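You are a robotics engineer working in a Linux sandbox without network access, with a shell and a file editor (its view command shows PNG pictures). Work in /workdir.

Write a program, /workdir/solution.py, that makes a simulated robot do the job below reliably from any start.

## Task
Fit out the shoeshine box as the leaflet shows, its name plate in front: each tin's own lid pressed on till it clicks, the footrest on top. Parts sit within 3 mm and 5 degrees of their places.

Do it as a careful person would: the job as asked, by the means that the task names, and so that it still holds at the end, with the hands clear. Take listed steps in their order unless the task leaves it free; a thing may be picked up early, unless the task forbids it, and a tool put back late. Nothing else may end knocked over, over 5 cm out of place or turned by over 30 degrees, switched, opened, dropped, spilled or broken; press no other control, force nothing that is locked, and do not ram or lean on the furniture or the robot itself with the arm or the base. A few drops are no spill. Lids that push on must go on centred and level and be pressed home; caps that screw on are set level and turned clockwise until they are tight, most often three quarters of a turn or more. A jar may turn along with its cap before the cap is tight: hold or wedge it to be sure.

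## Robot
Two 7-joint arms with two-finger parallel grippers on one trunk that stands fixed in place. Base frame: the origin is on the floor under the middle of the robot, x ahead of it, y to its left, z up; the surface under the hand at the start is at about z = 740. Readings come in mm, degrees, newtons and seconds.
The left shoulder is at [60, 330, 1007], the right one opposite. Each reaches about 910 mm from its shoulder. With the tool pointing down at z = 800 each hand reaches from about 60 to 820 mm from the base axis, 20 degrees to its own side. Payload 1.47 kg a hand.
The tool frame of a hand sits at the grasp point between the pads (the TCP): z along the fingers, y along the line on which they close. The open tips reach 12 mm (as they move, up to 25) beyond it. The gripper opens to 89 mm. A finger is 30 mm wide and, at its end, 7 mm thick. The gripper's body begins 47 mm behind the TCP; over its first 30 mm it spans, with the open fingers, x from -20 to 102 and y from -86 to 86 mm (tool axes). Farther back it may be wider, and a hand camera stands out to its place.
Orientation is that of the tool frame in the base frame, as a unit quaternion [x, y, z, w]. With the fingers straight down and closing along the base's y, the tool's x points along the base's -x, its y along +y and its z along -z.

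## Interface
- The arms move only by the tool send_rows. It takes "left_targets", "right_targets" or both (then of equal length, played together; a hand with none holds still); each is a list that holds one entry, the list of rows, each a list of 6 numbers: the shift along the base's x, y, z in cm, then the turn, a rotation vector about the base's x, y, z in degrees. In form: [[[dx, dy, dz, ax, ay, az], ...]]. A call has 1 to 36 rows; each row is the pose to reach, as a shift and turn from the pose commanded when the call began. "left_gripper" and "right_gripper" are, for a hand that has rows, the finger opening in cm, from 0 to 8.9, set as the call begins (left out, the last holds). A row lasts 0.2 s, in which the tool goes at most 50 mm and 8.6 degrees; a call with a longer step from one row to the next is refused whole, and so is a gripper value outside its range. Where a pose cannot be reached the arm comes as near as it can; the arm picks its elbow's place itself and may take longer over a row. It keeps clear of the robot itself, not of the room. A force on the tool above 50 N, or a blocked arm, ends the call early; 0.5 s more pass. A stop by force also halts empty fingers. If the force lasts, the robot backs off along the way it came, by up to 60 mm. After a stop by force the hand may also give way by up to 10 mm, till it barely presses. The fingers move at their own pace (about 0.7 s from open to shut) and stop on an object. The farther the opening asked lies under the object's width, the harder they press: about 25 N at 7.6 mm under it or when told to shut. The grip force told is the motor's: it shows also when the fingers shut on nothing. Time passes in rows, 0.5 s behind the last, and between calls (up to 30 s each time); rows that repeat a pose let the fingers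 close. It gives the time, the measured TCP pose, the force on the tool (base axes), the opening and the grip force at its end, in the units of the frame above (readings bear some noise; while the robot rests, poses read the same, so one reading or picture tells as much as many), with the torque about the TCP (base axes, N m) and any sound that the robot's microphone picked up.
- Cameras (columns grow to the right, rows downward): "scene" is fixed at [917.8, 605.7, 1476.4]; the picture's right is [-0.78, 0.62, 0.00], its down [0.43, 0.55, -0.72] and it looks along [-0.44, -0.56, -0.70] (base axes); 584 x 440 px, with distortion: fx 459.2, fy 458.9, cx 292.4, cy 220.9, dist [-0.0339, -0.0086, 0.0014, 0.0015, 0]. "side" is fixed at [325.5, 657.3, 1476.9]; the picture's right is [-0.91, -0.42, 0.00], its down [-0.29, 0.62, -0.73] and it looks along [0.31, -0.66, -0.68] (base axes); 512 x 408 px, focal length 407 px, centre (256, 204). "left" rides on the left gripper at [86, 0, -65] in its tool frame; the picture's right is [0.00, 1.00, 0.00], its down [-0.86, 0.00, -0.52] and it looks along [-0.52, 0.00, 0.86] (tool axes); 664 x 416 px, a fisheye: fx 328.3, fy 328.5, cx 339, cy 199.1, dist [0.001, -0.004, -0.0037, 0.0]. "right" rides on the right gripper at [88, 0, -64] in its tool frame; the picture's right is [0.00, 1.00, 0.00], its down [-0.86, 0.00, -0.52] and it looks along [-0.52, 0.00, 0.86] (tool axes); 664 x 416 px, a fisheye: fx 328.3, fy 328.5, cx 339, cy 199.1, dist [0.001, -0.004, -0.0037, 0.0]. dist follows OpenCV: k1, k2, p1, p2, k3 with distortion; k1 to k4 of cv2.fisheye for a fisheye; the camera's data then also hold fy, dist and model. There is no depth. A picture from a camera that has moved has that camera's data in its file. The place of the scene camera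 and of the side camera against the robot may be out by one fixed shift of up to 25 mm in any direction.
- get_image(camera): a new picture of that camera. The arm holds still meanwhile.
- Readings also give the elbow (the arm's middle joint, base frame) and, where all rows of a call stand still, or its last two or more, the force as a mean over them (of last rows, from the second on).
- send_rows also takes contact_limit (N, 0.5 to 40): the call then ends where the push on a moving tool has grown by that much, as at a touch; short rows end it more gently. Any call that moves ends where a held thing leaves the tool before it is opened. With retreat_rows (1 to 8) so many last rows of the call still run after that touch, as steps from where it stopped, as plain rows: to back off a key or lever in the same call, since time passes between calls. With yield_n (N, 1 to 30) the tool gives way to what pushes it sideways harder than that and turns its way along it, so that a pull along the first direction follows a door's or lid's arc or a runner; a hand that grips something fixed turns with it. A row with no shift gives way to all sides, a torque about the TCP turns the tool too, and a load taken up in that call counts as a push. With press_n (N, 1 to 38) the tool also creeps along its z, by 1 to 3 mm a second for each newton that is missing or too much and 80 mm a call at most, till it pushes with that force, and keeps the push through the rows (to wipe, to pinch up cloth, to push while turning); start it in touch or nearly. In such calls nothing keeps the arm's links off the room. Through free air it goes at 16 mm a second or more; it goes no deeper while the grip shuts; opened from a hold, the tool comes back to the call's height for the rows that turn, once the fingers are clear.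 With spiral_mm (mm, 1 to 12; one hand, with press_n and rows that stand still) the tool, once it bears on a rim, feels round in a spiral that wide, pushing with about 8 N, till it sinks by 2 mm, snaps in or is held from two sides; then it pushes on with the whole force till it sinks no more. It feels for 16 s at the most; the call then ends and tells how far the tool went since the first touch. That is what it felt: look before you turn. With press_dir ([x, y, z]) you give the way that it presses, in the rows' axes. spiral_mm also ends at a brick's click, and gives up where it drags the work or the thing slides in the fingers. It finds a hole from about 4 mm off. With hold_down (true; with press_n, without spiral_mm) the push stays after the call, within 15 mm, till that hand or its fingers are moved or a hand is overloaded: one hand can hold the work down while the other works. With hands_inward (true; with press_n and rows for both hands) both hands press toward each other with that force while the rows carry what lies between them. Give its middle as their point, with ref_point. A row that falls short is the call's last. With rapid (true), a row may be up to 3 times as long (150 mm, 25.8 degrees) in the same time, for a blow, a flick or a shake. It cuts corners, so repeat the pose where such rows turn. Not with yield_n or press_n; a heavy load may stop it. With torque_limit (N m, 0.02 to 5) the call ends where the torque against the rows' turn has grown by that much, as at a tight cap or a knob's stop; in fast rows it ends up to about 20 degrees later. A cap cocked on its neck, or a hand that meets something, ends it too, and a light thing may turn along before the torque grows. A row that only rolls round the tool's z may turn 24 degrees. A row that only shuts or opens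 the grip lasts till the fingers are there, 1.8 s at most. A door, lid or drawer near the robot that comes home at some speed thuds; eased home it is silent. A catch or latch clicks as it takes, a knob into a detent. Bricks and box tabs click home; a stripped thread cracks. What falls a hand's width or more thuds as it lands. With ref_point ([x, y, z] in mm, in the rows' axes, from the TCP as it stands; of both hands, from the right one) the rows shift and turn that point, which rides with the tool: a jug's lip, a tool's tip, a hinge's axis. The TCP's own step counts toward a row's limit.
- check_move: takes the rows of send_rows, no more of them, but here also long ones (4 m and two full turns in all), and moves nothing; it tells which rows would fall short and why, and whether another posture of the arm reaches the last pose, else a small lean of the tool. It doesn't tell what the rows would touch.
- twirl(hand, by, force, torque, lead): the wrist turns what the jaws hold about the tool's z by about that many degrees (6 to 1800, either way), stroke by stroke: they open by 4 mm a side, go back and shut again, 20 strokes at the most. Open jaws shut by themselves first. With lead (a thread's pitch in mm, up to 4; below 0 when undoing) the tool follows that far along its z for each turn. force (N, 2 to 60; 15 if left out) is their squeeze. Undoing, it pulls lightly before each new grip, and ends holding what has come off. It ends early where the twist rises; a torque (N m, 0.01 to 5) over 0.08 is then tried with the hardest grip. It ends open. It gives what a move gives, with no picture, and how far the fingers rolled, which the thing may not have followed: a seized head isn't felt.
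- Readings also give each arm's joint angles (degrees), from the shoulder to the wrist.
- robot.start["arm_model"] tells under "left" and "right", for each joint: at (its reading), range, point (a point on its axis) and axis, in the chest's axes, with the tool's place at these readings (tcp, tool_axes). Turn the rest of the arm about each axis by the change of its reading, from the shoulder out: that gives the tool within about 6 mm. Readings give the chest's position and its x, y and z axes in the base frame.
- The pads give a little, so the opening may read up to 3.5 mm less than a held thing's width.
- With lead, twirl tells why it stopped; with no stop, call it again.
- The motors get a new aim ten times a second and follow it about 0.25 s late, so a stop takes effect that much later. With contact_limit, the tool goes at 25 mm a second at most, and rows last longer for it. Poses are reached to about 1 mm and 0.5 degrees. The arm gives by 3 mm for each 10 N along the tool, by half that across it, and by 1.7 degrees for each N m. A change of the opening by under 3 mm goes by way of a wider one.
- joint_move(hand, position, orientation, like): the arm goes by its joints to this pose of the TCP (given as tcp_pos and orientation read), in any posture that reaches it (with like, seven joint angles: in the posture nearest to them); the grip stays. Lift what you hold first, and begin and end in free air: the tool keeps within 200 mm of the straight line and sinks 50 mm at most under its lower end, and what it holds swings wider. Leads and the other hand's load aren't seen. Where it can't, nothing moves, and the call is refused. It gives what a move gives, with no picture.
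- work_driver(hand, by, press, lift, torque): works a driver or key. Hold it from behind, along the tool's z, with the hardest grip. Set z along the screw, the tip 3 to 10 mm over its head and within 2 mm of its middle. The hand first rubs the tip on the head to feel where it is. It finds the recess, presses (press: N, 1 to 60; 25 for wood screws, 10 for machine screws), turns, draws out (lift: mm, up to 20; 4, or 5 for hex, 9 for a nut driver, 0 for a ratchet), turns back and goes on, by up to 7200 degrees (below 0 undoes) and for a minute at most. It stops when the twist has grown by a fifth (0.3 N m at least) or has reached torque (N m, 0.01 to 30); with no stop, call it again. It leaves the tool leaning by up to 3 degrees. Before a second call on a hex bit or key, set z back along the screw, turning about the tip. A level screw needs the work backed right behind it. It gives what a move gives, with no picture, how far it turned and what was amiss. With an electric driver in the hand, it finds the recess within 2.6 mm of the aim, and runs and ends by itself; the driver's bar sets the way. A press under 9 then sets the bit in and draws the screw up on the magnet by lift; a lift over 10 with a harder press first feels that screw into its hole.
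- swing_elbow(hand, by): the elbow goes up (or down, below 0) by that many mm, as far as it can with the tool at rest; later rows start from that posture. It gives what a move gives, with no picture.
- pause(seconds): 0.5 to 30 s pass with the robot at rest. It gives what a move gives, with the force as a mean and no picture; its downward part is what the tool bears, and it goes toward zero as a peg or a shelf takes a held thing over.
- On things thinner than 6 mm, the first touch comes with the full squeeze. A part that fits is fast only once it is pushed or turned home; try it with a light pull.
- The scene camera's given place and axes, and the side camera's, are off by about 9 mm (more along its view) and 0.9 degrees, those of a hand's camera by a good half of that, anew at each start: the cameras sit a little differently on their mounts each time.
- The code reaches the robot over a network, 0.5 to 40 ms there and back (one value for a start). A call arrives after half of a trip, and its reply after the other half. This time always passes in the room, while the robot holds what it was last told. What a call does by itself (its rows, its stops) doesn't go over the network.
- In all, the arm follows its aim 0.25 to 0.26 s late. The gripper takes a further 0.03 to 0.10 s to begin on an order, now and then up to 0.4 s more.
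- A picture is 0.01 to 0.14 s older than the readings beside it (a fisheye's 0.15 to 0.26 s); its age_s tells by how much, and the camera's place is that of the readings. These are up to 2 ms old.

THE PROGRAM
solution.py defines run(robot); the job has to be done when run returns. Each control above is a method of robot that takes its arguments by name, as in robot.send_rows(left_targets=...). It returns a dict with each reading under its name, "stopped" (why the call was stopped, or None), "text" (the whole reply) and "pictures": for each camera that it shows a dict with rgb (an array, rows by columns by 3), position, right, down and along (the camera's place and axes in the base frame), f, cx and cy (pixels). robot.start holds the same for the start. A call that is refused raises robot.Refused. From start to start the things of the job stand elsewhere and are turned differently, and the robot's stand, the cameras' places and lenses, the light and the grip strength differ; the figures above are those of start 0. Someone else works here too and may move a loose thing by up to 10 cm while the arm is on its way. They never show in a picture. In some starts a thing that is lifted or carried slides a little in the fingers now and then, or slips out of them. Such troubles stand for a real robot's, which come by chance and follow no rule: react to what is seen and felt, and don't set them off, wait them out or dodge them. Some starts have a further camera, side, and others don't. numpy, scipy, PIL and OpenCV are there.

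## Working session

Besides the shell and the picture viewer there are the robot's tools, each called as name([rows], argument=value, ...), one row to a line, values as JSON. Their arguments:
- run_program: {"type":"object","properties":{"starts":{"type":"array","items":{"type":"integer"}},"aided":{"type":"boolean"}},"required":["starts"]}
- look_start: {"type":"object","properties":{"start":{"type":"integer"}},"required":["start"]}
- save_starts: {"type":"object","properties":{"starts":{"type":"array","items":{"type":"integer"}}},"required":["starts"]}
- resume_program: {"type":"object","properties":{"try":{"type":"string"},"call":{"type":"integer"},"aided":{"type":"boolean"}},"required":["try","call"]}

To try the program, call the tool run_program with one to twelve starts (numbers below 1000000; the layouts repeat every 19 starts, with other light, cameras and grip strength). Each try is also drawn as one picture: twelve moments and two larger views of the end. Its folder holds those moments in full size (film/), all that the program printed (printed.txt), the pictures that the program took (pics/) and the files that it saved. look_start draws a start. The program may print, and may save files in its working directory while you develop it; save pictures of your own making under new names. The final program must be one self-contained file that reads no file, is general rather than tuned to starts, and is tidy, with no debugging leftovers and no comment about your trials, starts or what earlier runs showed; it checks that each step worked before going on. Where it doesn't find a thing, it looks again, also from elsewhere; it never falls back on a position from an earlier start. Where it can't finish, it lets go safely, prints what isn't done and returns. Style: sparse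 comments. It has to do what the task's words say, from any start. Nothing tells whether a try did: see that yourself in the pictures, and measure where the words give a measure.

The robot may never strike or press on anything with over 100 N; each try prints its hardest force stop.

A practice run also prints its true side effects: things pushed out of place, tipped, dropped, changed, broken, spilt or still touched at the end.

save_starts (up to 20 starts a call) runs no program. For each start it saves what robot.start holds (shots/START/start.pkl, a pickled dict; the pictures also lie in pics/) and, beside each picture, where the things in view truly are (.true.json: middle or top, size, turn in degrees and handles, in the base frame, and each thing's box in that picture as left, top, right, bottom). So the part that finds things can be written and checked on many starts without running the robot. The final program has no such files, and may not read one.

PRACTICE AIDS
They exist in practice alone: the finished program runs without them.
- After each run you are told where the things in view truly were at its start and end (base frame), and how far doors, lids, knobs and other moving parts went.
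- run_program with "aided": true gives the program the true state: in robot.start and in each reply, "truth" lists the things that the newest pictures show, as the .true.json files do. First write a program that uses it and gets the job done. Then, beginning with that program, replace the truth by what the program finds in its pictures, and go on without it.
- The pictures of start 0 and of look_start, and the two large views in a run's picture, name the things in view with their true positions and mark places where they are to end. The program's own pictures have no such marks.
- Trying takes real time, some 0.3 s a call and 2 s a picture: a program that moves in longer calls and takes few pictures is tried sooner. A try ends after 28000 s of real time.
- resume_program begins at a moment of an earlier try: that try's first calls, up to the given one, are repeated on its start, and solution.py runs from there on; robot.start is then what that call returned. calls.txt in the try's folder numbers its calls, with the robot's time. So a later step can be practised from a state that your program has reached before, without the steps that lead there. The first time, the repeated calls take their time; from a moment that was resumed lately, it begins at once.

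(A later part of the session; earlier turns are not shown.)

```bash
cd /workdir && cat src/a_geo.py src/b_models.py
```

```text
"""Fits out the shoeshine box as its leaflet shows.

Lengths are in mm, angles in degrees; a pose is a 4x4 matrix in the base frame.
"""
import itertools
from collections import Counter

import cv2
import numpy as np
from scipy.ndimage import gaussian_filter
from scipy.optimize import linprog
from scipy.spatial import KDTree
from scipy.spatial.transform import Rotation

X, Y, Z = np.eye(3)
TABLE_Z, BOARD_Z = 740.0, 749.0


class Hopeless(Exception):
    """The job cannot go on."""


class Trouble(Exception):
    """A move went wrong, and can be tried again."""


class Dropped(Trouble):
    def __init__(self, part):
        super().__init__(f'the {part.name} slipped out of the fingers')
        self.part = part


# ---------------------------------------------------------------- poses

def rot(*vector):
    return Rotation.from_rotvec(np.squeeze(vector), degrees=True).as_matrix()


def turn_of(R):
    return Rotation.from_matrix(R[..., :3, :3]).as_rotvec(degrees=True)


def pose(p=(0, 0, 0), R=np.eye(3)):
    p, R = np.asarray(p, float), np.asarray(R, float)
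    T = np.zeros(np.broadcast_shapes(p.shape[:-1], R.shape[:-2]) + (4, 4))
    T[..., :3, :3], T[..., :3, 3], T[..., 3, 3] = R, p, 1
    return T


def spin(*vector):
    return pose(R=rot(*vector))


def inv(T):
    return np.linalg.inv(T)


def apply(T, points):
    points = np.asarray(points, float)
    return points @ T[:3, :3].T + T[:3, 3]


def placed(poses, points):
    return points @ poses[..., :3, :3].swapaxes(-1, -2) + poses[..., None, :3, 3]


def raised(T, height):
    return pose(Z * height) @ T


def backed(tool, distance):
    return tool @ pose(-Z * distance)


def nudged(T, step, about):
    """T shifted by step[:3] and turned by step[3:] about a point."""
    R = rot(step[3:])
    return pose(about + step[:3] - R @ about, R) @ T


def unit(v):
    return v / np.maximum(np.linalg.norm(v, axis=-1, keepdims=True), 1e-9)


def angle(a, b):
    return np.degrees(np.arccos(np.clip(np.sum(unit(a) * unit(b), -1), -1, 1)))


def heading(v):
    return np.degrees(np.arctan2(v[..., 1], v[..., 0]))


def wrap(a, middle=0):
    return middle + (a - middle + 180) % 360 - 180


# ---------------------------------------------------------------- shapes

# Each material's colour in shade, in plain light and in glare, and how far its hue strays.
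COLOURS = {
    'mat': ((60, 68, 51), (101, 117, 87), (134, 154, 111), 0.024),
    'board': ((85, 67, 43), (150, 120, 78), (183, 147, 94), 0.020),
    'wood': ((46, 23, 8), (116, 74, 48), (155, 116, 92), 0.055),
    'cream': ((64, 49, 29), (135, 111, 72), (240, 218, 163), 0.030),
    'beech': ((86, 59, 29), (157, 118, 73), (208, 176, 134), 0.033),
    'black': ((22, 19, 16), (48, 45, 41), (150, 146, 131), 0.045),
    'tan': ((110, 52, 18), (153, 80, 33), (185, 135, 105), 0.040),
    'oxblood': ((50, 16, 16), (82, 33, 32), (125, 95, 88), 0.045),
    'steel': ((60, 50, 38), (110, 94, 72), (200, 192, 170), 0.080),
    'white': ((100, 90, 74), (170, 162, 142), (270, 263, 236), 0.028),
    'blue': ((22, 42, 72), (46, 85, 130), (130, 150, 170), 0.065),
    'tan lid': ((95, 45, 10), (185, 105, 42), (245, 215, 185), 0.055),
    'oxblood lid': ((70, 18, 16), (145, 48, 42), (240, 205, 190), 0.075),
}
MATERIALS = ('unknown', *COLOURS)


def loft(rings, materials):
    """A body through rings of corners, bottom first; a material for each end and band."""
    if isinstance(materials, str):
        materials = [materials] * (len(rings) + 1)
    return np.array(rings, float), [MATERIALS.index(m) for m in materials]


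def block(x, y, z, material, corner=0):
    x, y = sorted(x), sorted(y)
    outline = []
    for k, (i, j) in enumerate(((1, 1), (0, 1), (0, 0), (1, 0))):
        for a in np.radians(90 * k + np.linspace(0, 90, 5 if corner else 1)):
            outline.append((x[i] + corner * (np.cos(a) + 1 - 2 * i),
                            y[j] + corner * (np.sin(a) + 1 - 2 * j)))
    return loft([[(*p, h) for p in outline] for h in z], material)


def lathe(profile, materials, y=0, sides=28):
    a = np.arange(sides) * 2 * np.pi / sides
    return loft([np.c_[r * np.cos(a), y + r * np.sin(a), np.full(sides, z)] for r, z in profile], materials)


def moved(T, body):
    return apply(T, body[0]), body[1]


def both(half):
    return -half, half


class Shape:
    """Convex solids for ray casting, with points sampled along edges and over faces."""

    def __init__(self, bodies, spacing=3.0, marks=()):
        self.solids, edges, faces = [], [], []
        for rings, materials in bodies:
            self._add(rings, materials, spacing, edges, faces)
        self.corners = np.concatenate([rings.reshape(-1, 3) for rings, _ in bodies])
        self.centre = (self.corners.min(0) + self.corners.max(0)) / 2
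        self.radius = np.linalg.norm(self.corners - self.centre, axis=1).max()
        if not spacing:
            return
        edges, faces = np.array(edges), np.array(faces)
        point, _, n1, n2 = edges[:, :12].reshape(-1, 4, 3).transpose(1, 0, 2)
        seam = np.zeros(len(edges), bool)
        for n, m in ((n1, n2), (n2, n1)):
            probe = point + 0.3 * unit(n - m * np.sum(n * m, 1)[:, None]) - 0.1 * m
            seam |= (self.material_at(probe) == edges[:, 13]) & (np.sum(n * m, 1) < 0.5)
        edges = edges[~seam]
        for y, r, z in marks:
            a = np.arange(0, 2 * np.pi, min(spacing / r, 0.4))
            edges = np.r_[edges, [[r * np.cos(t), y + r * np.sin(t), z, -np.sin(t), np.cos(t), 0,
                                   *Z, *Z, 1, 0] for t in a]]
        self.edges = edges
        self.faces = faces[self.material_at(faces[:, :3] + 0.3 * faces[:, 3:6]) < 0]

    def _add(self, rings, materials, spacing, edges, faces):
        ahead = np.roll(rings, -1, 1)
        up = unit(np.cross(rings[0, 1] - rings[0, 0], rings[0, 2] - rings[0, 1]))
        sides = unit(np.cross(ahead[1:] - rings[:-1], rings[1:] - ahead[:-1]))
        normals = np.concatenate([[sides[0] * 0 - up], sides, [sides[0] * 0 + up]])
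        for b, side in enumerate(sides):
            low, high = rings[b], rings[b + 1]
            if (high[0] - low[0]) @ up > 0.01:
                n, at = np.r_[side, [-up, up]], np.r_[low, [low[0], high[0]]]
                middle = (low + high).mean(0) / 2
                self.solids.append((n, np.sum(n * at, 1), middle,
                                    np.linalg.norm(np.r_[low, high] - middle, axis=1).max(),
                                    np.array([materials[b + 1]] * len(side) + [materials[b], materials[b + 2]])))
        if not spacing:
            return

        def spots(length, gap):
            n = max(1, round(length / gap))
            return (np.arange(n) + 0.5) / n

        def edge(a, b, n1, n2, m1, m2):
            length = np.linalg.norm(b - a)
            sharp = m1 != m2 or n1 @ n2 < 0.75
            edges.extend([*(a + t * (b - a)), *unit(b - a), *n1, *n2, sharp, m1]
                         for t in spots(length, spacing) if length > 1.2)

        def face(a, b, c, d, normal, material):
            area = np.linalg.norm(np.cross(d - a, c - b)) / 2
            s = spots(max(np.linalg.norm(b - a), np.linalg.norm(d - c)), spacing * 1.5)
            t = spots(np.linalg.norm(c + d - a - b) / 2, spacing * 1.5)
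            for i, j in itertools.product(s, t):
                width = (1 - j) * np.linalg.norm(b - a) + j * np.linalg.norm(d - c)
                share = 2 * width / (np.linalg.norm(b - a) + np.linalg.norm(d - c)) / len(s) / len(t)
                faces.append([*((1 - j) * (a + i * (b - a)) + j * (c + i * (d - c))), *normal,
                              area * share, material])

        for k in range(rings.shape[1]):
            for b in range(len(rings)):
                edge(rings[b, k], ahead[b, k], normals[b, k], normals[b + 1, k], *materials[b:b + 2])
            for b in range(1, len(rings)):
                edge(rings[b - 1, k], rings[b, k], normals[b, k - 1], normals[b, k], materials[b], materials[b])
                face(rings[b - 1, k], ahead[b - 1, k], rings[b, k], ahead[b, k], normals[b, k], materials[b])
            for b in (0, -1):
                middle = rings[b].mean(0)
                face(rings[b, k], ahead[b, k], middle, middle, normals[b, k], materials[b])

    def material_at(self, points, margin=0.0):
        found = np.full(len(points), -1)
        for normals, offsets, _, _, materials in self.solids:
            found[(points @ normals.T < offsets + margin).all(1)] = materials[0]
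        return found


class Thing:
    def __init__(self, name, shape, T=None):
        self.name, self.shape, self.T = name, shape, T
        self.kind, self.tops = name.split()[-1], (None,)

    @property
    def centre(self):
        return apply(self.T, self.shape.centre)


def cast(things, origin, rays, margin=0.0):
    """Distance along unit rays to the first solid that they meet, and its material."""
    origin = np.broadcast_to(origin, rays.shape)
    depth, material = np.full(len(rays), np.inf), np.zeros(len(rays), int)

    def passing(o, d, middle, radius):
        to = middle - o
        along = np.einsum('ij,ij->i', to, d)
        return np.flatnonzero((np.einsum('ij,ij->i', to, to) - along ** 2 < (radius + 2 * margin) ** 2)
                              & (along > -radius))

    for thing in things:
        near = passing(origin, rays, thing.centre, thing.shape.radius)
        o, d = apply(inv(thing.T), origin[near]), rays[near] @ thing.T[:3, :3]
        for normals, offsets, middle, radius, materials in thing.shape.solids if len(near) else ():
            i = passing(o, d, middle, radius)
            slope = normals @ d[i].T + 1e-12
            t = ((offsets + margin)[:, None] - normals @ o[i].T) / slope
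            enters = np.where(slope < 0, t, -np.inf)
            first, last = enters.max(0), np.where(slope > 0, t, np.inf).min(0)
            hit = (first < last) & (first > 0) & (first < depth[near[i]])
            depth[near[i[hit]]], material[near[i[hit]]] = first[hit], materials[enters[:, hit].argmax(0)]
    return depth, material


# ---------------------------------------------------------------- the things of the job

FLOOR, SOCKET_Y, POST_LENGTH, LID_SEAT = 8.0, 147.7, 135.0, 13.0
RAILS = [(135, 0), (115, 335), (115, -335)]
CELLS = {'black': (-43, 90), 'tan': (-43, 0), 'oxblood': (-43, -90)}


def box_shape():
    bodies = [block(both(83), both(132), (0, FLOOR), 'wood')]
    for s in (-1, 1):
        bodies += [block((83 * s, 92 * s), both(141), (0, 50), 'wood'),
                   block(both(83), (132 * s, 141 * s), (0, 50), 'wood'),
                   block(both(29), (154.4 * s, 161 * s), (0, 50), 'wood')]
        for t in (-1, 1):
            bodies += [block((20.75 * t, 29 * t), (141 * s, 154.4 * s), (0, 50), 'wood'),
                       block((3.7 * t, 8.7 * t), (127 * s, 132 * s), (FLOOR, 44.5), 'wood')]
            bodies += [block((78 * s, 83 * s), (y + 3.7 * t, y + 8.7 * t), (FLOOR, 44.5), 'wood') for y in both(45)]
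    return Shape(bodies, 4.0)


def divider_shape(half, notches, mouth):
    cuts = [-half] + [y + d for y in notches for d in both(3.5)] + [half]
    return Shape([block(both(3), both(half), sorted((20, 40 - mouth)), 'cream')]
                 + [block(both(3), cuts[i:i + 2], sorted((20, mouth)), 'cream') for i in range(0, len(cuts), 2)])


def tin_shapes(colour):
    """A tin, its lid, and the two as one."""
    def lid(z, *below):
        paint = colour if colour == 'black' else f'{colour} lid'
        return Shape([*below, lathe([(25.4, z), (25.6, z + 10)], paint)], marks=[(0, r, z + 10) for r in (20.9, 22.2)])

    foot, paints = [(21.5, 0), (24.1, 3.5), (24.1, 12.2)], ['steel', 'steel', colour, 'steel']
    return {f'{colour} tin': Shape([lathe(foot + [(22.6, 20), (21.8, 20.3)], paints + ['steel', colour])]),
            f'{colour} lid': lid(0), f'closed {colour} tin': lid(LID_SEAT, lathe(foot, paints))}


def bench_shape():
    bodies = [block((-450, 400), both(580), (-39, -9), 'mat'),
              block((-175, 365), both(450), (-9, 0), 'board'),
              moved(pose((169, 0, 0), rot(0, 30, 0)), block((0, 4), both(207), (0, 306), 'unknown')),
              block((167, 330), both(207), (0, 3), 'unknown')]
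    for (x, y), gap, half in zip(RAILS + [(30, 225), (30, -225)], (3.7, 3.7, 3.7, 7, 7), (92, 50, 50, 17, 17)):
        bodies += [block((x + s * gap, x + s * (gap + 8)), (y - half, y + half), (0, 12), 'black') for s in (-1, 1)]
    return Shape(bodies, 0)


BOX, BENCH = box_shape(), bench_shape()
# Where a divider's notches lie along it, and at which edge they open.
NOTCHES = {'long divider': (both(45), 40), 'short divider': ([0], 0)}
SHAPES = {
    'long divider': divider_shape(131.2, *NOTCHES['long divider']),
    'short divider': divider_shape(82.2, *NOTCHES['short divider']),
    **tin_shapes('black'), **tin_shapes('tan'), **tin_shapes('oxblood'),
    'brush': Shape([block(both(14.3), both(30), (0, 18.5), 'black', 6),
                    block(both(16.6), both(32.6), (18.5, 41), 'beech', 8)]),
    'bottle': Shape([lathe([(17, 0), (17, 12.3), (17, 52), (17, 62), (11, 70.7), (13, 70.7), (13, 92)],
                           ['white', 'white', 'blue', 'white', 'white', 'blue', 'blue', 'blue'])]),
    'dauber': Shape([lathe([(14, 0), (16.4, 2.8), (16.4, 15), (17.8, 15), (17.8, 26), (9.8, 32), (9.5, 41),
                            (12.8, 47.2), (13, 63.3), (9.2, 69.5)], ['black'] * 3 + ['beech'] * 8)]),
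    'post': Shape([block(both(20), both(6), (0, POST_LENGTH), 'wood'),
                   lathe([(4.35, POST_LENGTH), (4.35, 149), (2.5, 154)], 'cream', sides=12)]),
    'footrest': Shape([block(both(20.8), both(167), (0, 14), 'wood', 10), block(both(16), both(120), (14, 16), 'black')],
                      marks=[(y, 5.25, 14) for y in both(SOCKET_Y)]),
}


UPRIGHT, UPSIDE_DOWN, ON_X, ON_Y = np.eye(3), rot(180, 0, 0), rot(0, 90, 0), rot(90, 0, 0)
# The ways in which each kind of part can lie; it is set aside in the first.
LIES = {
    'divider': [ON_X, UPRIGHT],
    'tin': [UPRIGHT, UPRIGHT, UPRIGHT, UPSIDE_DOWN, ON_Y],
    'lid': [UPRIGHT, UPRIGHT, UPSIDE_DOWN],
    'brush': [UPRIGHT, UPRIGHT, UPSIDE_DOWN, ON_X],
    'bottle': [UPRIGHT, ON_Y],
    'dauber': [UPRIGHT, rot(97, 0, 0)],
    'post': [ON_Y, ON_Y, UPRIGHT, ON_X],
    'footrest': [UPRIGHT, UPRIGHT, UPSIDE_DOWN, ON_X],
}
MIDDLES = {'divider': 20, 'lid': 5, 'post': POST_LENGTH / 2, 'footrest': 7}
ROUND = ('tin', 'lid', 'bottle', 'dauber')

# The leaflet's steps: each part with its place in the box, whose name plate faces along -x.
STEPS = [
    [('long divider', pose((0, 0, FLOOR)))],
    [('short divider', pose((0, y, FLOOR), rot(0, 0, 90))) for y in both(45)],
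    [(f'{colour} tin', pose((*cell, FLOOR))) for colour, cell in CELLS.items()],
    [(f'{colour} lid', pose((*cell, FLOOR + LID_SEAT))) for colour, cell in CELLS.items()],
    [('brush', pose((43, -90, FLOOR))), ('dauber', pose((43, 90, FLOOR))), ('bottle', pose((43, 0, FLOOR)))],
    [('post', pose((0, y, FLOOR))) for y in both(SOCKET_Y)],
    [('footrest', pose((0, 0, FLOOR + POST_LENGTH)))],
]
# How far above its seat a part meets what it has to fit into.
ENTRY = {'divider': 40, 'lid': 7, 'post': 42, 'footrest': 19}


def twins(kind):
    """The turns that leave a part looking the same."""
    return pose(R=rot(np.outer(np.arange(0, 360, 15 if kind in ROUND else 180), Z)))


# ---------------------------------------------------------------- the gripper and its grasps

def tip_of(width):
    """How far the finger tips reach beyond the TCP."""
    return np.sqrt(55 ** 2 - (width / 2 - 9) ** 2) - 30


HAND = [(both(20), both(53), (-80, -47)), (both(38), both(53), (-135, -80)), ((-55, -35), both(30), (-125, -85)),
        ((35, 107), both(15), (-125, -72)), (both(45), both(45), (-290, -135))]
FINGER = [(both(15), (0, 7), (-45, 0)), (both(9), (7, 13), (-45, -10)),
          (both(15), (4, 30), (-58, -45)), (both(15), (4, 47), (-85, -58))]


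def finger_bodies(width):
    return [block(x, side * (np.array(y) + width / 2), np.array(z) + tip_of(width), 'unknown')
            for x, y, z in FINGER for side in (-1, 1)]


def skin(blocks, gap):
    points = []
    for spans in blocks:
        grid = np.stack(np.meshgrid(*[np.linspace(a, b, int(np.ceil((b - a) / gap)) + 1) for a, b in spans]), -1)
        points.append(grid[np.any(grid[..., None] == np.array(spans), axis=(-1, -2))])
    return np.concatenate(points)


HAND_SKIN, FINGER_SKIN = skin(HAND, 28), np.r_[skin(FINGER[:2], 7.5), skin(FINGER[2:], 11)]


def finger_skin(width):
    points = FINGER_SKIN + (0, width / 2, tip_of(width))
    return np.r_[points, points * (1, -1, 1)]


class Grasp:
    """The tool's pose in the frame of a part, and the part's width there."""

    def __init__(self, T, width, cost=0.0):
        self.T, self.width, self.cost = T, width, cost


def pinches(width, closing, side, deepest, tilts=(0,), cost=0.0):
    """Grasps that come from a side, each tilted about the closing axis, whose tips get as far as a deepest point."""
    grasps = []
    for point, tilt, y in itertools.product(deepest, sorted({*tilts, *np.negative(tilts)}), (closing, -closing)):
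        z = rot(y * tilt) @ -side
        x = np.cross(y, z)
        tip = point + 15 * x * np.clip(2 * x @ side, -1, 1)
        tip = tip + side * (15 * abs(x @ side) - (tip - point) @ side)
        grasps.append(Grasp(pose(tip - z * tip_of(width), np.c_[x, y, z]), width, cost + (tilt / 70) ** 2))
    return grasps


def grasp_table():
    few, some, many = (0, 15), (0, 15, 30, 45), (0, 15, 30, 45, 60)

    def divider(on_top, on_face):
        return (pinches(6, X, Z, [(0, y, 24) for y in on_top], (0, 12, 24, 36, 48))
                + pinches(6, X, -Z, [(0, y, 16) for y in on_top], (0, 30), 1)
                + pinches(40, Z, X, [(-2, y, 20) for y in on_face], cost=1))

    tin = (pinches(48, Y, Z, [(0, 0, 6)], many) + pinches(48, Y, -Z, [(0, 0, 16)], some, 0.5)
           + pinches(48, Y, X, [(-10, 0, 8)], some, 1))
    lid = (pinches(51.4, Y, Z, [(0, 0, 2)], some) + pinches(51.4, Y, -Z, [(0, 0, 8)], some, 0.5)
           + pinches(51.4, Y, Z, [(0, 0, 4)], cost=1.5) + pinches(51.4, Y, X, [(-10, 0, 5)], some, 1))
    table = {
        'long divider': divider((0, 18, 72), (0, 72)),
        'short divider': divider((0, 30, 48), (30, 55)),
        'brush': (pinches(34, X, Z, [(0, 0, 24)], many) + pinches(66, Y, Z, [(0, 0, 24)], many, 0.5)
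                  + pinches(34, X, -Z, [(0, 0, 37)], some, 1) + pinches(66, Y, X, [(-8, 0, 30)], some, 1)
                  + pinches(34, X, Y, [(0, 10, 30)], some, 1)),
        'bottle': (pinches(26, Y, Z, [(0, 0, 75)], many) + pinches(34, Y, Z, [(0, 0, 47)], many, 0.3)
                   + pinches(34, Y, X, [(-10, 0, 30), (-10, 0, 50)], some, 0.6)
                   + pinches(26, Y, X, [(-9, 0, 82)], some, 1) + pinches(34, Y, -Z, [(0, 0, 20)], some, 1)),
        'dauber': (pinches(26, Y, Z, [(0, 0, 48)], many) + pinches(26, Y, X, [(-9, 0, 55)], some, 0.6)
                   + pinches(36, Y, X, [(-10, 0, 20)], some, 1) + pinches(36, Y, -Z, [(0, 0, 27)], some, 1)),
        'post': (pinches(40, X, Y, [(0, -4.5, z) for z in (75, 95)], many) + pinches(40, X, Y, [(0, -4.5, 115)], many, 0.5)
                 + pinches(40, X, Y, [(0, -4.5, z) for z in (25, 50)], (0, 30), 0.5)
                 + pinches(40, X, Y, [(0, -2, z) for z in (50, 95)], (0, 30), 2)
                 + pinches(12, Y, X, [(0, 0, z) for z in (75, 105)], many, 0.3)
                 + pinches(40, X, Z, [(0, 0, 115)], some, 0.2) + pinches(12, Y, Z, [(0, 0, 115)], some, 0.2)
                 + pinches(40, X, -Z, [(0, 0, 20)], some, 1)),
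        'footrest': (pinches(42, X, Z, [(0, 0, 2)], some) + pinches(42, X, Z, [(0, 0, 6)], cost=0.5)
                     + pinches(42, X, Z, [(0, 35, 2)], some, 1) + pinches(42, X, Z, [(0, 35, 6)], cost=1.5)
                     + pinches(42, X, Z, [(0, 75, 2), (0, 75, 6)], cost=3)
                     + pinches(42, X, -Z, [(0, 0, 13), (0, 35, 13)], few, 1)
                     + pinches(16, Z, X, [(0, 0, 8), (0, 35, 8)], few, 1)),
    }
    for colour in CELLS:
        table.update({f'{colour} tin': tin, f'{colour} lid': lid,
                      f'closed {colour} tin': [Grasp(raised(g.T, LID_SEAT), g.width, g.cost) for g in lid]})
    body = Shape([block(*spans, 'unknown') for spans in HAND], 0)
    return {name: [g for g in grasps if body.material_at(apply(inv(g.T), SHAPES[name].edges[::3, :3]), 6).max() < 0]
            for name, grasps in table.items()}


GRASPS = grasp_table()
```

```bash
cd /workdir && cat src/c_view.py
```

```text
# ---------------------------------------------------------------- pictures

HUE_LOW, HUE_STEP, HUE_CELLS = np.array([-0.9, -0.7, 2.4]), np.array([0.0125, 0.0175, 0.15]), (200, 130, 24)


def hue(rgb):
    r, g, b = np.moveaxis(np.log(np.maximum(rgb, 0) + 6), -1, 0)
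    return np.stack([r - g, g - b, (r + g + b) / 3], -1)


def colour_table():
    """Log likelihood of each colour under each material."""
    axes = [low + step * np.arange(n) for low, step, n in zip(HUE_LOW, HUE_STEP, HUE_CELLS)]
    t = np.linspace(-1, 1, 41)
    share = np.exp(-2 * t * t) / np.exp(-2 * t * t).sum()
    table = []
    for *colours, stray in COLOURS.values():
        line = hue(np.stack([np.interp(t, (-1, 0, 1), c) for c in np.transpose(colours)], 1))
        bells = [np.exp(-0.5 * ((axis - line[:, k, None]) / s) ** 2) / (2.5 * s)
                 for k, (axis, s) in enumerate(zip(axes, (stray, 1.3 * stray, 0.2)))]
        table.append(np.log(np.einsum('t,ti,tj,tk->ijk', share, *bells, optimize=True) + 0.3).ravel())
    return np.array([np.max(table, 0) - 0.5] + table, np.float32)


LIKELIHOOD = colour_table()


class View:
    """A fisheye picture; mount holds the camera's shift and turn against its given place."""

    def __init__(self, picture, mount, tool, width):
        self.picture, self.mount, self.tool = picture, mount, tool
        u, _, v = np.linalg.svd(np.array([picture['right'], picture['down'], picture['along']], float).T)
        self.given = pose(picture['position'], u @ v)
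        self.focus = np.array([picture['f'], picture.get('fy', picture['f'])])
        self.middle = np.array([picture['cx'], picture['cy']])
        self.lens = [float(k) for k in picture['dist']]
        self.rgb = cv2.GaussianBlur(picture['rgb'].astype(np.float32), (0, 0), 0.7)
        self.rgb *= 110 / np.median(self.rgb[::4, ::4])
        self.hand = Thing('hand', Shape(finger_bodies(width), 0), tool)
        self.cells = self.grain = None
        self.place()

    def place(self, step=0.0):
        fix = self.mount + step
        self.T = self.given @ pose(fix[:3], rot(fix[3:]))
        self.eye, self.layers, self.backdrop = self.T[:3, 3], {}, None

    def _bend(self, t):
        k, t2 = self.lens, t * t
        return 1 + t2 * (k[0] + t2 * (k[1] + t2 * (k[2] + t2 * k[3])))

    def pixels(self, x, y, z):
        r = np.sqrt(x * x + y * y) + 1e-6
        t = np.minimum(np.arctan2(r, z), 1.5)
        scale = t * self._bend(t) / r
        return (x * scale * float(self.focus[0]) + float(self.middle[0]),
                y * scale * float(self.focus[1]) + float(self.middle[1]))

    def project(self, points):
        return np.stack(self.pixels(*((points - self.eye) @ self.T[:3, :3]).T), -1)

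    def rays(self, pixels):
        m = (pixels - self.middle) / self.focus
        t = d = np.linalg.norm(m, axis=-1) + 1e-9
        for _ in range(4):
            t = d / self._bend(t)
        return np.c_[m * (np.sin(t) / d)[:, None], np.cos(t)] @ self.T[:3, :3].T

    def shows(self, pixels):
        size = np.array(self.rgb.shape[1::-1])
        return ((pixels > 4) & (pixels < size - 5)).all(-1) & (np.linalg.norm(pixels - self.middle, axis=-1) < 325)

    def set_backdrop(self, things):
        """Notes, at half size, what the known things leave unexplained in the picture."""
        key = [(id(t), t.T.tobytes()) for t in things]
        if key == self.backdrop:
            return
        rgb = self.rgb[::2, ::2]
        if not self.layers:
            grid = np.mgrid[:rgb.shape[0], :rgb.shape[1]][::-1].reshape(2, -1).T * 2.0
            self.grid = self.rays(grid).astype(np.float32)
            self.free = np.where(self.shows(grid), cast([self.hand], self.eye, self.grid, 3.0)[0], 0)
        self.depth, material = self.free.astype(np.float32), np.zeros(len(self.free), int)
        for k, thing in zip(key, things):
            if k not in self.layers:
                depth, kind = cast([thing], self.eye, self.grid)
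                hit = np.flatnonzero(depth < np.inf)
                self.layers[k] = hit, depth[hit].astype(np.float32), kind[hit].astype(np.uint8)
            hit, depth, kind = self.layers[k]
            front = depth < self.depth[hit]
            self.depth[hit[front]], material[hit[front]] = depth[front], kind[front]
        self.layers, self.backdrop = {k: self.layers[k] for k in key}, key
        rgb = rgb.reshape(-1, 3)
        ground = np.flatnonzero(np.isin(material, (1, 2, 3)) & (self.depth < 550))[::5]
        if len(ground) > 200:
            ground = ground[material[ground] < 3] if np.sum(material[ground] < 3) > 500 else ground
            ratio = np.array([c[1] for c in COLOURS.values()])[material[ground] - 1] / (rgb[ground] + 1)
            rgb = rgb * np.median(ratio / ratio[:, 1:2], 0) * np.median(ratio[:, 1])
        cells = np.clip(np.rint((hue(rgb) - HUE_LOW) / HUE_STEP), 0, np.array(HUE_CELLS) - 1).astype(int)
        self.cells = np.ravel_multi_index(cells.T, HUE_CELLS)
        self.explained = LIKELIHOOD[material, self.cells]

    def gain(self, material, at):
        return np.clip(LIKELIHOOD[material, self.cells[at]] - self.explained[at], -2.5, 2.5)

    def edge_grain(self):
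        """Strength and doubled angle of the edge at each pixel, as a vector."""
        if self.grain is None:
            tinted = 2.5 * self.rgb - 1.5 * self.rgb.mean(2, keepdims=True)
            level = self.rgb.mean(2, keepdims=True) + 60
            gx, gy = (cv2.Sobel(tinted, -1, k, 1 - k, scale=0.125) / level for k in (1, 0))
            grain = np.dstack([(gx * gx - gy * gy).sum(2), 2 * (gx * gy).sum(2)])
            power = (gx * gx + gy * gy).sum(2)
            grain /= (0.5 * (power + cv2.dilate(power, np.ones((5, 5)))) + 0.05 ** 2)[..., None]
            self.grain = cv2.GaussianBlur(grain, (0, 0), 1.0).reshape(-1, 2).T.copy()
        return self.grain

    def locate(self, x, y, z):
        """For points in the camera's frame: their pixel, its half-size cell, and whether they are in sight."""
        u, v = self.pixels(x, y, z)
        h, w = self.rgb.shape[:2]
        at = (np.clip(v * 0.5 + 0.5, 0, (h - 1) // 2).astype(int) * ((w + 1) // 2)
              + np.clip(u * 0.5 + 0.5, 0, (w - 1) // 2).astype(int))
        return u, v, at, (self.depth[at] + 5) ** 2 > x * x + y * y + z * z

    def edges_in_sight(self, thing, others):
        """The thing's edge samples that show, their pixels and their normals in the picture."""
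        edges = thing.shape.edges
        to_eye = apply(inv(thing.T), self.eye) - edges[:, :3]
        a, b = (np.sum(edges[:, k:k + 3] * to_eye, 1) > 0 for k in (6, 9))
        edges = edges[(a ^ b) | (a & b & (edges[:, 12] > 0))]
        points = apply(thing.T, edges[:, :3])
        pixels = self.project(points)
        along = self.project(apply(thing.T, edges[:, :3] + edges[:, 3:6])) - pixels
        far, rays = np.linalg.norm(points - self.eye, axis=1), unit(points - self.eye)
        keep = self.shows(pixels) & (np.linalg.norm(along, axis=1) * far > 0.25 * self.focus[0])
        edges, pixels, along, far, rays = (v[keep] for v in (edges, pixels, along, far, rays))
        keep = ((cast([thing] + [o for o in others if o is not thing], self.eye, rays)[0] > far - 1.5)
                & (cast([self.hand], self.eye, rays, 2.0)[0] > far))
        return edges[keep], pixels[keep], unit(along[keep]) @ [[0, 1], [-1, 0]]

    def edge_near(self, pixels, normals, spread):
        """The likeliest edge across each point: its offset along the normal and its weight."""
        steps = np.arange(-np.ceil(2.5 * spread) - 2, np.ceil(2.5 * spread) + 2.1, 0.5)
        line = pixels[:, None] + steps[:, None] * normals[:, None]
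        profile = sum(cv2.remap(self.rgb, (line + k * normals[:, None, ::-1] * (1, -1)).astype(np.float32),
                                None, cv2.INTER_CUBIC, borderMode=cv2.BORDER_REPLICATE) for k in (-1.3, 0, 1.3)) / 3
        change = profile[:, 2:] - profile[:, :-2]
        slope = np.linalg.norm(change, axis=2) + np.linalg.norm(change - change.mean(2, keepdims=True), axis=2)
        slope /= profile[:, 1:-1].mean(2) + 60
        before, peak, after = slope[:, :-2], slope[:, 1:-1], slope[:, 2:]
        offset = steps[2:-2] + 0.25 * (before - after) / np.minimum(before - 2 * peak + after, -1e-9)
        weight = np.where((peak > before) & (peak >= after), peak ** 2 / (peak ** 2 + 0.06 ** 2), 0)
        best = (weight * np.exp(-0.5 * (steps[2:-2] / spread) ** 2)).argmax(1)[:, None]
        weight = np.take_along_axis(weight, best, 1)[:, 0]
        return np.take_along_axis(offset, best, 1)[:, 0] * (weight > 0), weight


# How freely a fit may shift a thing along, and turn it about, three axes.
FREE = np.array([5, 5, 2, 3, 3, 5])
RESTING = np.array([5, 5, 0.003, 0.002, 0.002, 5])
LEVEL = np.array([5, 5, 2, 0.002, 0.002, 5])
IN_HAND = np.array([0.3, 0.02, 0.3, 0.02, 0.3, 0.02])
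MOUNT_SPREAD = np.array([5, 5, 8, 0.5, 0.5, 0.5])
MOUNT_TRIM = np.array([0.1, 0.1, 0.001, 0.001, 0.001, 0.001])


def fit(thing, views, others, spreads=(4, 2.5, 1.5, 1), freedom=FREE, axes=np.eye(3), mounts=(), play=MOUNT_SPREAD):
    """Moves the thing (and the listed camera mounts) till its edges lie on those in the views.

    Returns the share of its outline that the pictures bear out.
    """
    start, about, step, support = thing.T, thing.centre, np.zeros(6), 0.0
    given, prior = np.concatenate([step, *mounts]), 1 / np.r_[freedom, np.tile(play, len(mounts))] ** 2
    for spread in spreads:
        rows, misses, weights = [], [], []
        for view in views:
            edges, pixels, normals = view.edges_in_sight(thing, others)
            if len(edges) < 4:
                continue
            points = apply(thing.T, edges[:, :3])
            zoom = max(1, 220 / np.median(np.linalg.norm(points - view.eye, axis=1)))
            pull = np.stack([np.sum((view.project(points + 0.1 * e) - pixels) * normals, 1) * 10 for e in np.eye(3)], 1)
            row = np.zeros((len(points), len(prior)))
            row[:, :6] = np.c_[pull @ axes, np.radians(np.cross(points - thing.centre, pull)) @ axes]
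            for k, mount in enumerate(mounts):
                if mount is view.mount:
                    R = view.T[:3, :3]
                    row[:, 6 * k + 6:6 * k + 12] = -np.c_[pull @ R, np.radians(np.cross(points - view.eye, pull)) @ R]
            offset, weight = view.edge_near(pixels, normals, spread * zoom)
            rows.append(row / zoom)
            misses.append(offset / zoom)
            weights.append(weight)
        if not rows:
            return 0.0
        rows, misses, weights = np.concatenate(rows), np.concatenate(misses), np.concatenate(weights)
        now, change = np.concatenate([step, *mounts]) - given, np.zeros(len(prior))
        for _ in range(6):
            w = weights / (1 + ((misses - rows @ change) / (0.6 * spread)) ** 2) ** 2
            change = np.linalg.solve(rows.T @ (rows * w[:, None]) + np.diag(prior), rows.T @ (w * misses) - prior * now)
        support = np.mean(weights * np.exp(-0.5 * ((misses - rows @ change) / 0.8) ** 2))
        step += change[:6]
        thing.T = nudged(start, np.r_[axes @ step[:3], axes @ step[3:]], about)
        for k, mount in enumerate(mounts):
            mount += change[6 * k + 6:6 * k + 12]
        for view in views if mounts else ():
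            view.place()
    return support


def measure(thing, views, others):
    """Fits a thing as it would rest on the others, unless a free fit is far better."""
    others = [o for o in others if o is not thing]
    views = [v for v in views if np.linalg.norm(v.eye - thing.centre) < 500]
    relief, start = Relief(others), thing.T
    results = [(0.7 * fit(thing, views, others, (3, 2, 1.5, 1)), thing.T)]
    for thing.T in (start, thing.T):
        for spreads in ((3, 2), (1.5, 1)):
            thing.T = relief.settled(thing.shape, thing.T)
            support = fit(thing, views, others, spreads, RESTING)
        results.append((support, thing.T))
    support, thing.T = max(results, key=lambda result: result[0])
    return support


def notches_shown(divider, views, others):
    """Above zero if the views show gaps where the pose has the notches, and none across from them."""
    notches, mouth = NOTCHES[divider.name]
    inward = np.sign(20 - mouth)
    samples = np.array([[x, y, mouth + inward * depth, *normal] for y in notches for x, depth, normal in
                        [(x, 0, -inward * Z) for x in (-1, 0, 1)] + [(3 * s, d, s * X) for s in (-1, 1) for d in (4, 9, 14)]])
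    samples = np.r_[samples, samples * (1, 1, -1, 1, 1, -1) + (0, 0, 40, 0, 0, 0)]
    sign, total = np.repeat((1, -1), len(samples) // 2), 0.0
    points, normals, along = apply(divider.T, samples[:, :3]), samples[:, 3:] @ divider.T[:3, :3].T, 8 * divider.T[:3, 1]
    for view in views:
        far, rays = np.linalg.norm(points - view.eye, axis=1), unit(points - view.eye)
        pixels = np.array([view.project(points + k * along) for k in (-1, 0, 1)], np.float32)
        seen = view.shows(pixels).all(0) & (cast([view.hand, *others], view.eye, rays)[0] > far)
        before, at, after = cv2.remap(view.rgb, pixels, None, cv2.INTER_LINEAR)
        gap = np.minimum(*(np.linalg.norm(at - side, axis=1) / (np.linalg.norm(side, axis=1) + 30) for side in (before, after)))
        total += np.sum(seen * sign * np.maximum(-np.sum(rays * normals, 1) - 0.2, 0) * (200 / far) ** 2
                        * (np.minimum(gap, 0.25) - 0.08))
    return total


def tell_ends(thing, views, others):
    """Turns a nearly symmetric part end for end if the views bear that out better."""
    if thing.kind not in MIDDLES:
        return
    flip = nudged(np.eye(4), np.array([0, 0, 0, 0, 180, 0]), Z * MIDDLES[thing.kind])
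    if thing.kind == 'divider':
        wrong = notches_shown(thing, views, others) < 0
    else:
        edges = thing.shape.edges
        odd = KDTree(edges[:, :3]).query(apply(flip, edges[:, :3]))[0] > 2.2
        colour, outline, _ = rate(thing.shape, np.array([thing.T, thing.T @ flip]), views, edges=edges[odd])
        wrong = np.argmax(outline + 0.1 * colour)
    if wrong:
        thing.T = thing.T @ flip
        measure(thing, views, others)


def rate(shape, poses, views, detail=1.0, edges=None):
    """How well colours and edges in the views bear out each pose, and how much of it they show."""
    pick = np.random.default_rng(0)
    share = np.cumsum(shape.faces[:, 6])
    count = int(160 * detail)
    faces = shape.faces[np.searchsorted(share, (np.arange(count) + pick.random(count)) / count * share[-1])]
    edges = shape.edges if edges is None else edges
    edges = pick.permutation(edges)[:int(detail * min(len(edges), 900) * (detail > 0.4))]
    faces, edges = faces.astype(np.float32), edges.astype(np.float32)
    colour, outline, sight = np.zeros((3, len(poses)))
    for view in views:
        centres = poses[:, :3, :3] @ shape.centre + poses[:, :3, 3]
        far = np.linalg.norm(centres - view.eye, axis=1)
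        near = np.flatnonzero((far < 520) & (angle(centres - view.eye, view.T[:3, 2])
                                             < 52 + np.degrees(shape.radius / far)))
        if not len(near):
            continue
        T = (inv(view.T) @ poses[near]).astype(np.float32)
        eye = -np.einsum('nji,nj->ni', T[:, :3, :3], T[:, :3, 3])
        trust = np.minimum(1, (300 / far[near]) ** 2)

        def towards(samples, k):
            return eye @ samples[:, k:k + 3].T - np.sum(samples[:, :3] * samples[:, k:k + 3], 1)

        def seen_from(points, mask):
            return [(T[:, k, :3] @ points.T + T[:, k, 3:])[mask] for k in range(3)]

        slant = towards(faces, 3) / far[near, None]
        i, j = np.nonzero(slant > 0)
        _, _, at, seen = view.locate(*seen_from(faces[:, :3], slant > 0))
        area = slant[i, j] * seen
        colour[near] += trust * np.bincount(i, area * view.gain(faces[j, 7].astype(int), at), len(near)) * 4 / count
        in_sight = np.bincount(i, area, len(near)) / np.maximum(np.bincount(i, slant[i, j], len(near)), 1e-6)
        sight[near] += trust * in_sight
        if len(edges):
            a, b = towards(edges, 6) > 0, towards(edges, 9) > 0
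            drawn = (a ^ b) | (a & b & (edges[:, 12] > 0))
            i = np.nonzero(drawn)[0]
            u, v, _, seen = view.locate(*seen_from(edges[:, :3], drawn))
            du, dv = view.pixels(*seen_from(edges[:, :3] + edges[:, 3:6], drawn))
            du, dv = du - u, dv - v
            h, w = view.rgb.shape[:2]
            at = np.clip(v + 0.5, 0, h - 1).astype(int) * w + np.clip(u + 0.5, 0, w - 1).astype(int)
            c, s = view.edge_grain()
            agree = (c[at] * (dv * dv - du * du) - 2 * s[at] * du * dv) / (du * du + dv * dv + 1e-3)
            outline[near] += trust * np.bincount(i, agree * seen, len(near)) / np.maximum(drawn.sum(1), 1)
    return colour / (sight + 0.5), outline / (sight + 0.5), sight


class Relief:
    """The height of the highest surface over each spot of the table."""
    STEP, LOW, SIZE = 1.0, np.array([0, -950]), (1250, 1900)

    def __init__(self, things):
        self.height = np.full(self.SIZE, TABLE_Z, np.float32)
        self.grown = {}
        for thing in things:
            if thing.tops[0] != thing.T.tobytes():
                thing.tops = thing.T.tobytes(), *self._tops(thing)
            window, tops = thing.tops[1:]
            self.height[window] = np.maximum(self.height[window], tops)

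    def _tops(self, thing):
        cells = (apply(thing.T, thing.shape.corners)[:, :2] - self.LOW) / self.STEP
        low, high = (np.clip(v.astype(int), 0, self.SIZE) for v in (cells.min(0), cells.max(0) + 2))
        window = np.s_[low[0]:high[0], low[1]:high[1]]
        spots = np.mgrid[window].reshape(2, -1).T * self.STEP + self.LOW
        depth = cast([thing], np.c_[spots, np.full(len(spots), 1500)], np.tile(-Z, (len(spots), 1)))[0]
        return window, (1500 - depth).reshape(high - low).astype(np.float32)

    def under(self, points, margin=0):
        """Height below the points, with all things grown sideways by the margin (or shrunk)."""
        if margin not in self.grown:
            shape = cv2.MORPH_ELLIPSE if margin < 10 else cv2.MORPH_RECT
            disc = cv2.getStructuringElement(shape, (2 * abs(margin) + 1,) * 2)
            self.grown[margin] = (cv2.dilate if margin > 0 else cv2.erode)(self.height, disc)
        i, j = (np.clip((points[..., k] - self.LOW[k]) / self.STEP + 0.5, 0, self.SIZE[k] - 1).astype(int) for k in (0, 1))
        return self.grown[margin][i, j]

    def lift(self, poses, points, margin, headroom):
        """How far each pose must rise for its points to clear everything."""
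        points = placed(poses.astype(np.float32), points.astype(np.float32))
        return np.maximum((self.under(points, margin) + headroom - points[..., 2]).max(-1), 0)

    def rested(self, shape, poses):
        """The poses, raised or lowered till the shape touches what is below it."""
        points = placed(poses, shape.edges[::len(shape.edges) // 150 + 1, :3])
        poses = poses.copy()
        poses[:, 2, 3] += (self.under(points, -2) - points[..., 2]).max(1)
        return poses

    def settled(self, shape, T):
        """The pose, tilted and lowered till the shape's middle is as low as it can get."""
        for limit in (0.12, 0.06, 0.02):
            points, middle = apply(T, np.r_[shape.corners, shape.edges[:, :3]]), apply(T, shape.centre)
            gap = points[:, 2] - self.under(points, -1)
            near = (gap > -7) & (gap < 4 + 2 * limit * shape.radius)
            if not near.any():
                break
            levers = np.c_[np.ones(near.sum()), points[near, :2] - middle[:2]]
            lift, a, b = linprog([1, 0, 0], -levers, gap[near], bounds=[(-12, 30), both(limit), both(limit)]).x
            T = nudged(T, np.array([0, 0, lift, np.degrees(b), -np.degrees(a), 0]), middle)
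        return T


def search(shape, lies, views, relief, region, seeds, count=3):
    """The likeliest places of a shape within the region, by trial and selection among poses."""
    chance = np.random.default_rng(1)
    tried = [np.zeros((0, 4, 4))]
    for view in views:
        everywhere = np.arange(len(view.cells))
        for material in np.unique(shape.faces[:, 7]).astype(int):
            faces = shape.faces[shape.faces[:, 7] == material]
            fresh = (view.gain(material, everywhere) > 1) & (view.depth > 60) & (view.depth < 520)
            fresh = cv2.erode(fresh.astype(np.uint8).reshape(view.rgb[::2, ::2].shape[:2]), np.ones((2, 2)))
            at = np.flatnonzero(fresh)
            spots = view.eye + view.grid[at] * view.depth[at, None]
            inside = region(spots)
            if not inside.any():
                continue
            n = int(seeds / len(views) * (0.2 + faces[:, 6].sum() / shape.faces[:, 6].sum()))
            k = chance.choice(np.flatnonzero(inside), n)
            R = (Rotation.from_rotvec(np.outer(chance.random(n) * 2 * np.pi, Z)).as_matrix()
                 @ np.array(lies)[chance.integers(len(lies), size=n)])
            R[::4] = Rotation.from_quat(chance.normal(size=(n, 4))[::4]).as_matrix()
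            face = np.einsum('nij,nj->ni', R, faces[chance.integers(len(faces), size=n), :3])
            rise = face[:, 2] - (R[:, 2] @ shape.corners.T).min(1)
            rays = view.grid[at[k]]
            tried.append(pose(spots[k] - rays * (rise / np.maximum(-rays[:, 2], 0.3))[:, None] - face, R))
    poses, kept = np.concatenate(tried), []
    for stage, (size, detail) in enumerate(((1, 0.3), (0.7, 0.3), (0.5, 0.5), (0.35, 0.5), (0.25, 0.5), (0.15, 1), (0.1, 1), (0, 1))):
        poses = relief.rested(shape, poses)
        centres = placed(poses, shape.centre[None])[:, 0]
        poses, centres = poses[region(centres)], centres[region(centres)]
        if not len(poses):
            return []
        colour, outline, _ = rate(shape, poses, views, detail)
        order, kept = np.argsort(-colour - 4 * outline), []
        while len(order) and len(kept) < (max(count + 2, int(40 * size)) if size else count):
            kept.append(order[0])
            order = order[np.linalg.norm(centres[order] - centres[order[0]], axis=1) > 12]
        n = 70 if size else 1
        stride = chance.normal(size=(len(kept), n, 6)) * size * chance.random((len(kept), n, 1)) * 2
        stride[:, 0] = 0
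        stride[..., 3:5] *= chance.random((len(kept), n, 1)) < 0.4
        R = Rotation.from_rotvec(stride[..., 3:].reshape(-1, 3) * (0.25, 0.25, min(0.6, 16 / shape.radius))).as_matrix()
        about = np.repeat(centres[kept], n, 0)
        poses = pose(about + 9 * stride[..., :3].reshape(-1, 3) - np.einsum('nij,nj->ni', R, about), R) @ np.repeat(poses[kept], n, 0)
    return list(poses)


def find_box(views, known):
    """The rough place of the box on the board."""
    for view in views:
        view.set_backdrop(known)
    best = np.array([600.0, 0, 0])
    for span, count in (((200, 300, 30), (21, 31, 5)), ((20, 20, 10), (9, 9, 9)), ((5, 5, 2.5), (7, 7, 5))):
        axes = [np.linspace(b - s, b + s, n) for b, s, n in zip(best, span, count)]
        x, y, yaw = np.reshape(np.meshgrid(*axes), (3, -1))
        poses = pose(np.c_[x, y, np.full(len(x), BOARD_Z)], rot(np.outer(yaw, Z)))
        colour, outline, sight = rate(BOX, poses, views, 0.5)
        k = np.argmax((colour + 4 * outline) * (sight + 0.5))
        best = x[k], y[k], yaw[k]
    return poses[k]


def calibrate(box, views):
    """Finds how each hand camera sits on its mount, and the box with it."""
    mounts = list({id(v.mount): v.mount for v in views}.values())
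    shifts = np.mgrid[-18:19:2, -18:19:2, -15:16:5].reshape(3, -1).T
    rows, misses = [], []
    for view in views:
        view.set_backdrop([])
        edges = view.edges_in_sight(box, [])[0]
        if len(edges) < 150:
            continue
        axes, R = np.linalg.svd([box.centre - view.eye])[2][::-1].T, view.T[:3, :3]
        best = shifts[rate(BOX, pose(shifts @ axes.T) @ box.T, [view], 0.5, edges)[1].argmax()]
        row = np.zeros((3, 2 + 6 * len(mounts)))
        k = 2 + 6 * [id(m) for m in mounts].index(id(view.mount))
        row[:, :2] = np.eye(3, 2)
        row[:, k:k + 6] = -np.c_[R, np.radians(np.cross(R.T, box.centre - view.eye)).T]
        rows.append(axes.T @ row * [[1], [1], [0.4]])
        misses.append(best * (1, 1, 0.4))
    if len(rows) < 3:
        return 0.0
    rows, misses = np.concatenate(rows), np.concatenate(misses)
    prior, change = np.diag(1.5 / np.r_[10, 10, np.tile(MOUNT_SPREAD, len(mounts))] ** 2), np.zeros(rows.shape[1])
    for scale in (20, 10, 5, 3, 2, 2):
        w = 1 / (1 + ((misses - rows @ change) / scale) ** 2)
        change = np.linalg.solve(rows.T @ (rows * w[:, None]) + prior, rows.T @ (w * misses))
    box.T = pose((*change[:2], 0)) @ box.T
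    for k, mount in enumerate(mounts):
        mount += change[2 + 6 * k:8 + 6 * k]
    for view in views:
        view.place()
    return fit(box, views, [], (4, 3, 2, 1.5, 1, 1), RESTING, mounts=mounts)


def fit_in_hand(part, tool, views):
    """Finds how a held part has slid or swung between the pads."""
    for view in views:
        view.set_backdrop([])
    chance, slack, step = np.random.default_rng(3), np.array([2, 0, 3, 0, 6, 0]), np.zeros(6)
    axes, pads = tool[:3, :3], apply(tool, Z * 12)
    for size in (1.5, 0.6, 0.2):
        trials = step + np.r_[np.zeros((1, 6)), chance.normal(size=(300, 6))] * size * slack
        poses = np.array([nudged(part.T, np.r_[axes @ t[:3], axes @ t[3:]], pads) for t in trials])
        score = rate(part.shape, poses, views)[1] - 0.015 * np.linalg.norm(trials / (slack + 1e-9), axis=1)
        step = trials[score.argmax()]
    part.T = poses[score.argmax()]
    return fit(part, views, [], (2, 1.5, 1), IN_HAND, axes)


def belief(thing, views, support):
    """One figure for how surely the thing is where it is thought to be; above 1 it is there."""
    colour, outline, sight = (v[0] for v in rate(thing.shape, thing.T[None], views))
    return 0.25 * min(colour, 2.5) + 1.5 * outline + support * min(1, 0.4 + sight) + thing.shape.radius / 700 - 0.1


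def overlap(a, b):
    """Whether two things reach well into each other."""
    for u, v in ((a, b), (b, a)):
        if u.name in SHAPES:
            inside = u.shape.faces[:, :3] - 3 * u.shape.faces[:, 3:6]
            if (v.shape.material_at(apply(inv(v.T) @ u.T, inside), -0.5) >= 0).mean() > 0.06:
                return True
    return False


def identify(missing, views, known, region, hints):
    """Places as many of the missing things as the views show, the surest first; returns those."""
    found, leads = [], {}
    while len(found) < len(missing):
        for view in views:
            view.set_backdrop(known + found)
        relief = Relief(known + found)
        for name in {t.name for t in missing if t not in found and not leads.get(t.name)}:
            leads[name] = []
            seeds = 3500 if len(missing) > 3 else 12000
            for T in hints(name) + search(SHAPES[name], LIES[name.split()[-1]], views, relief, region, seeds):
                lead = Thing(name, SHAPES[name], T)
                leads[name].append((belief(lead, views, measure(lead, views, known + found)), lead))
        count = len(found)
        for score, lead in sorted(sum(leads.values(), []), key=lambda pair: -pair[0]):
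            waiting = [t for t in missing if t.name == lead.name and t not in found]
            if score > 1 and waiting and not any(overlap(lead, t) for t in known + found):
                tell_ends(lead, views, known + found)
                waiting[0].T, waiting[0].score = lead.T, score
                found.append(waiting[0])
        if len(found) == count:
            break
        leads = {}
    return found
```

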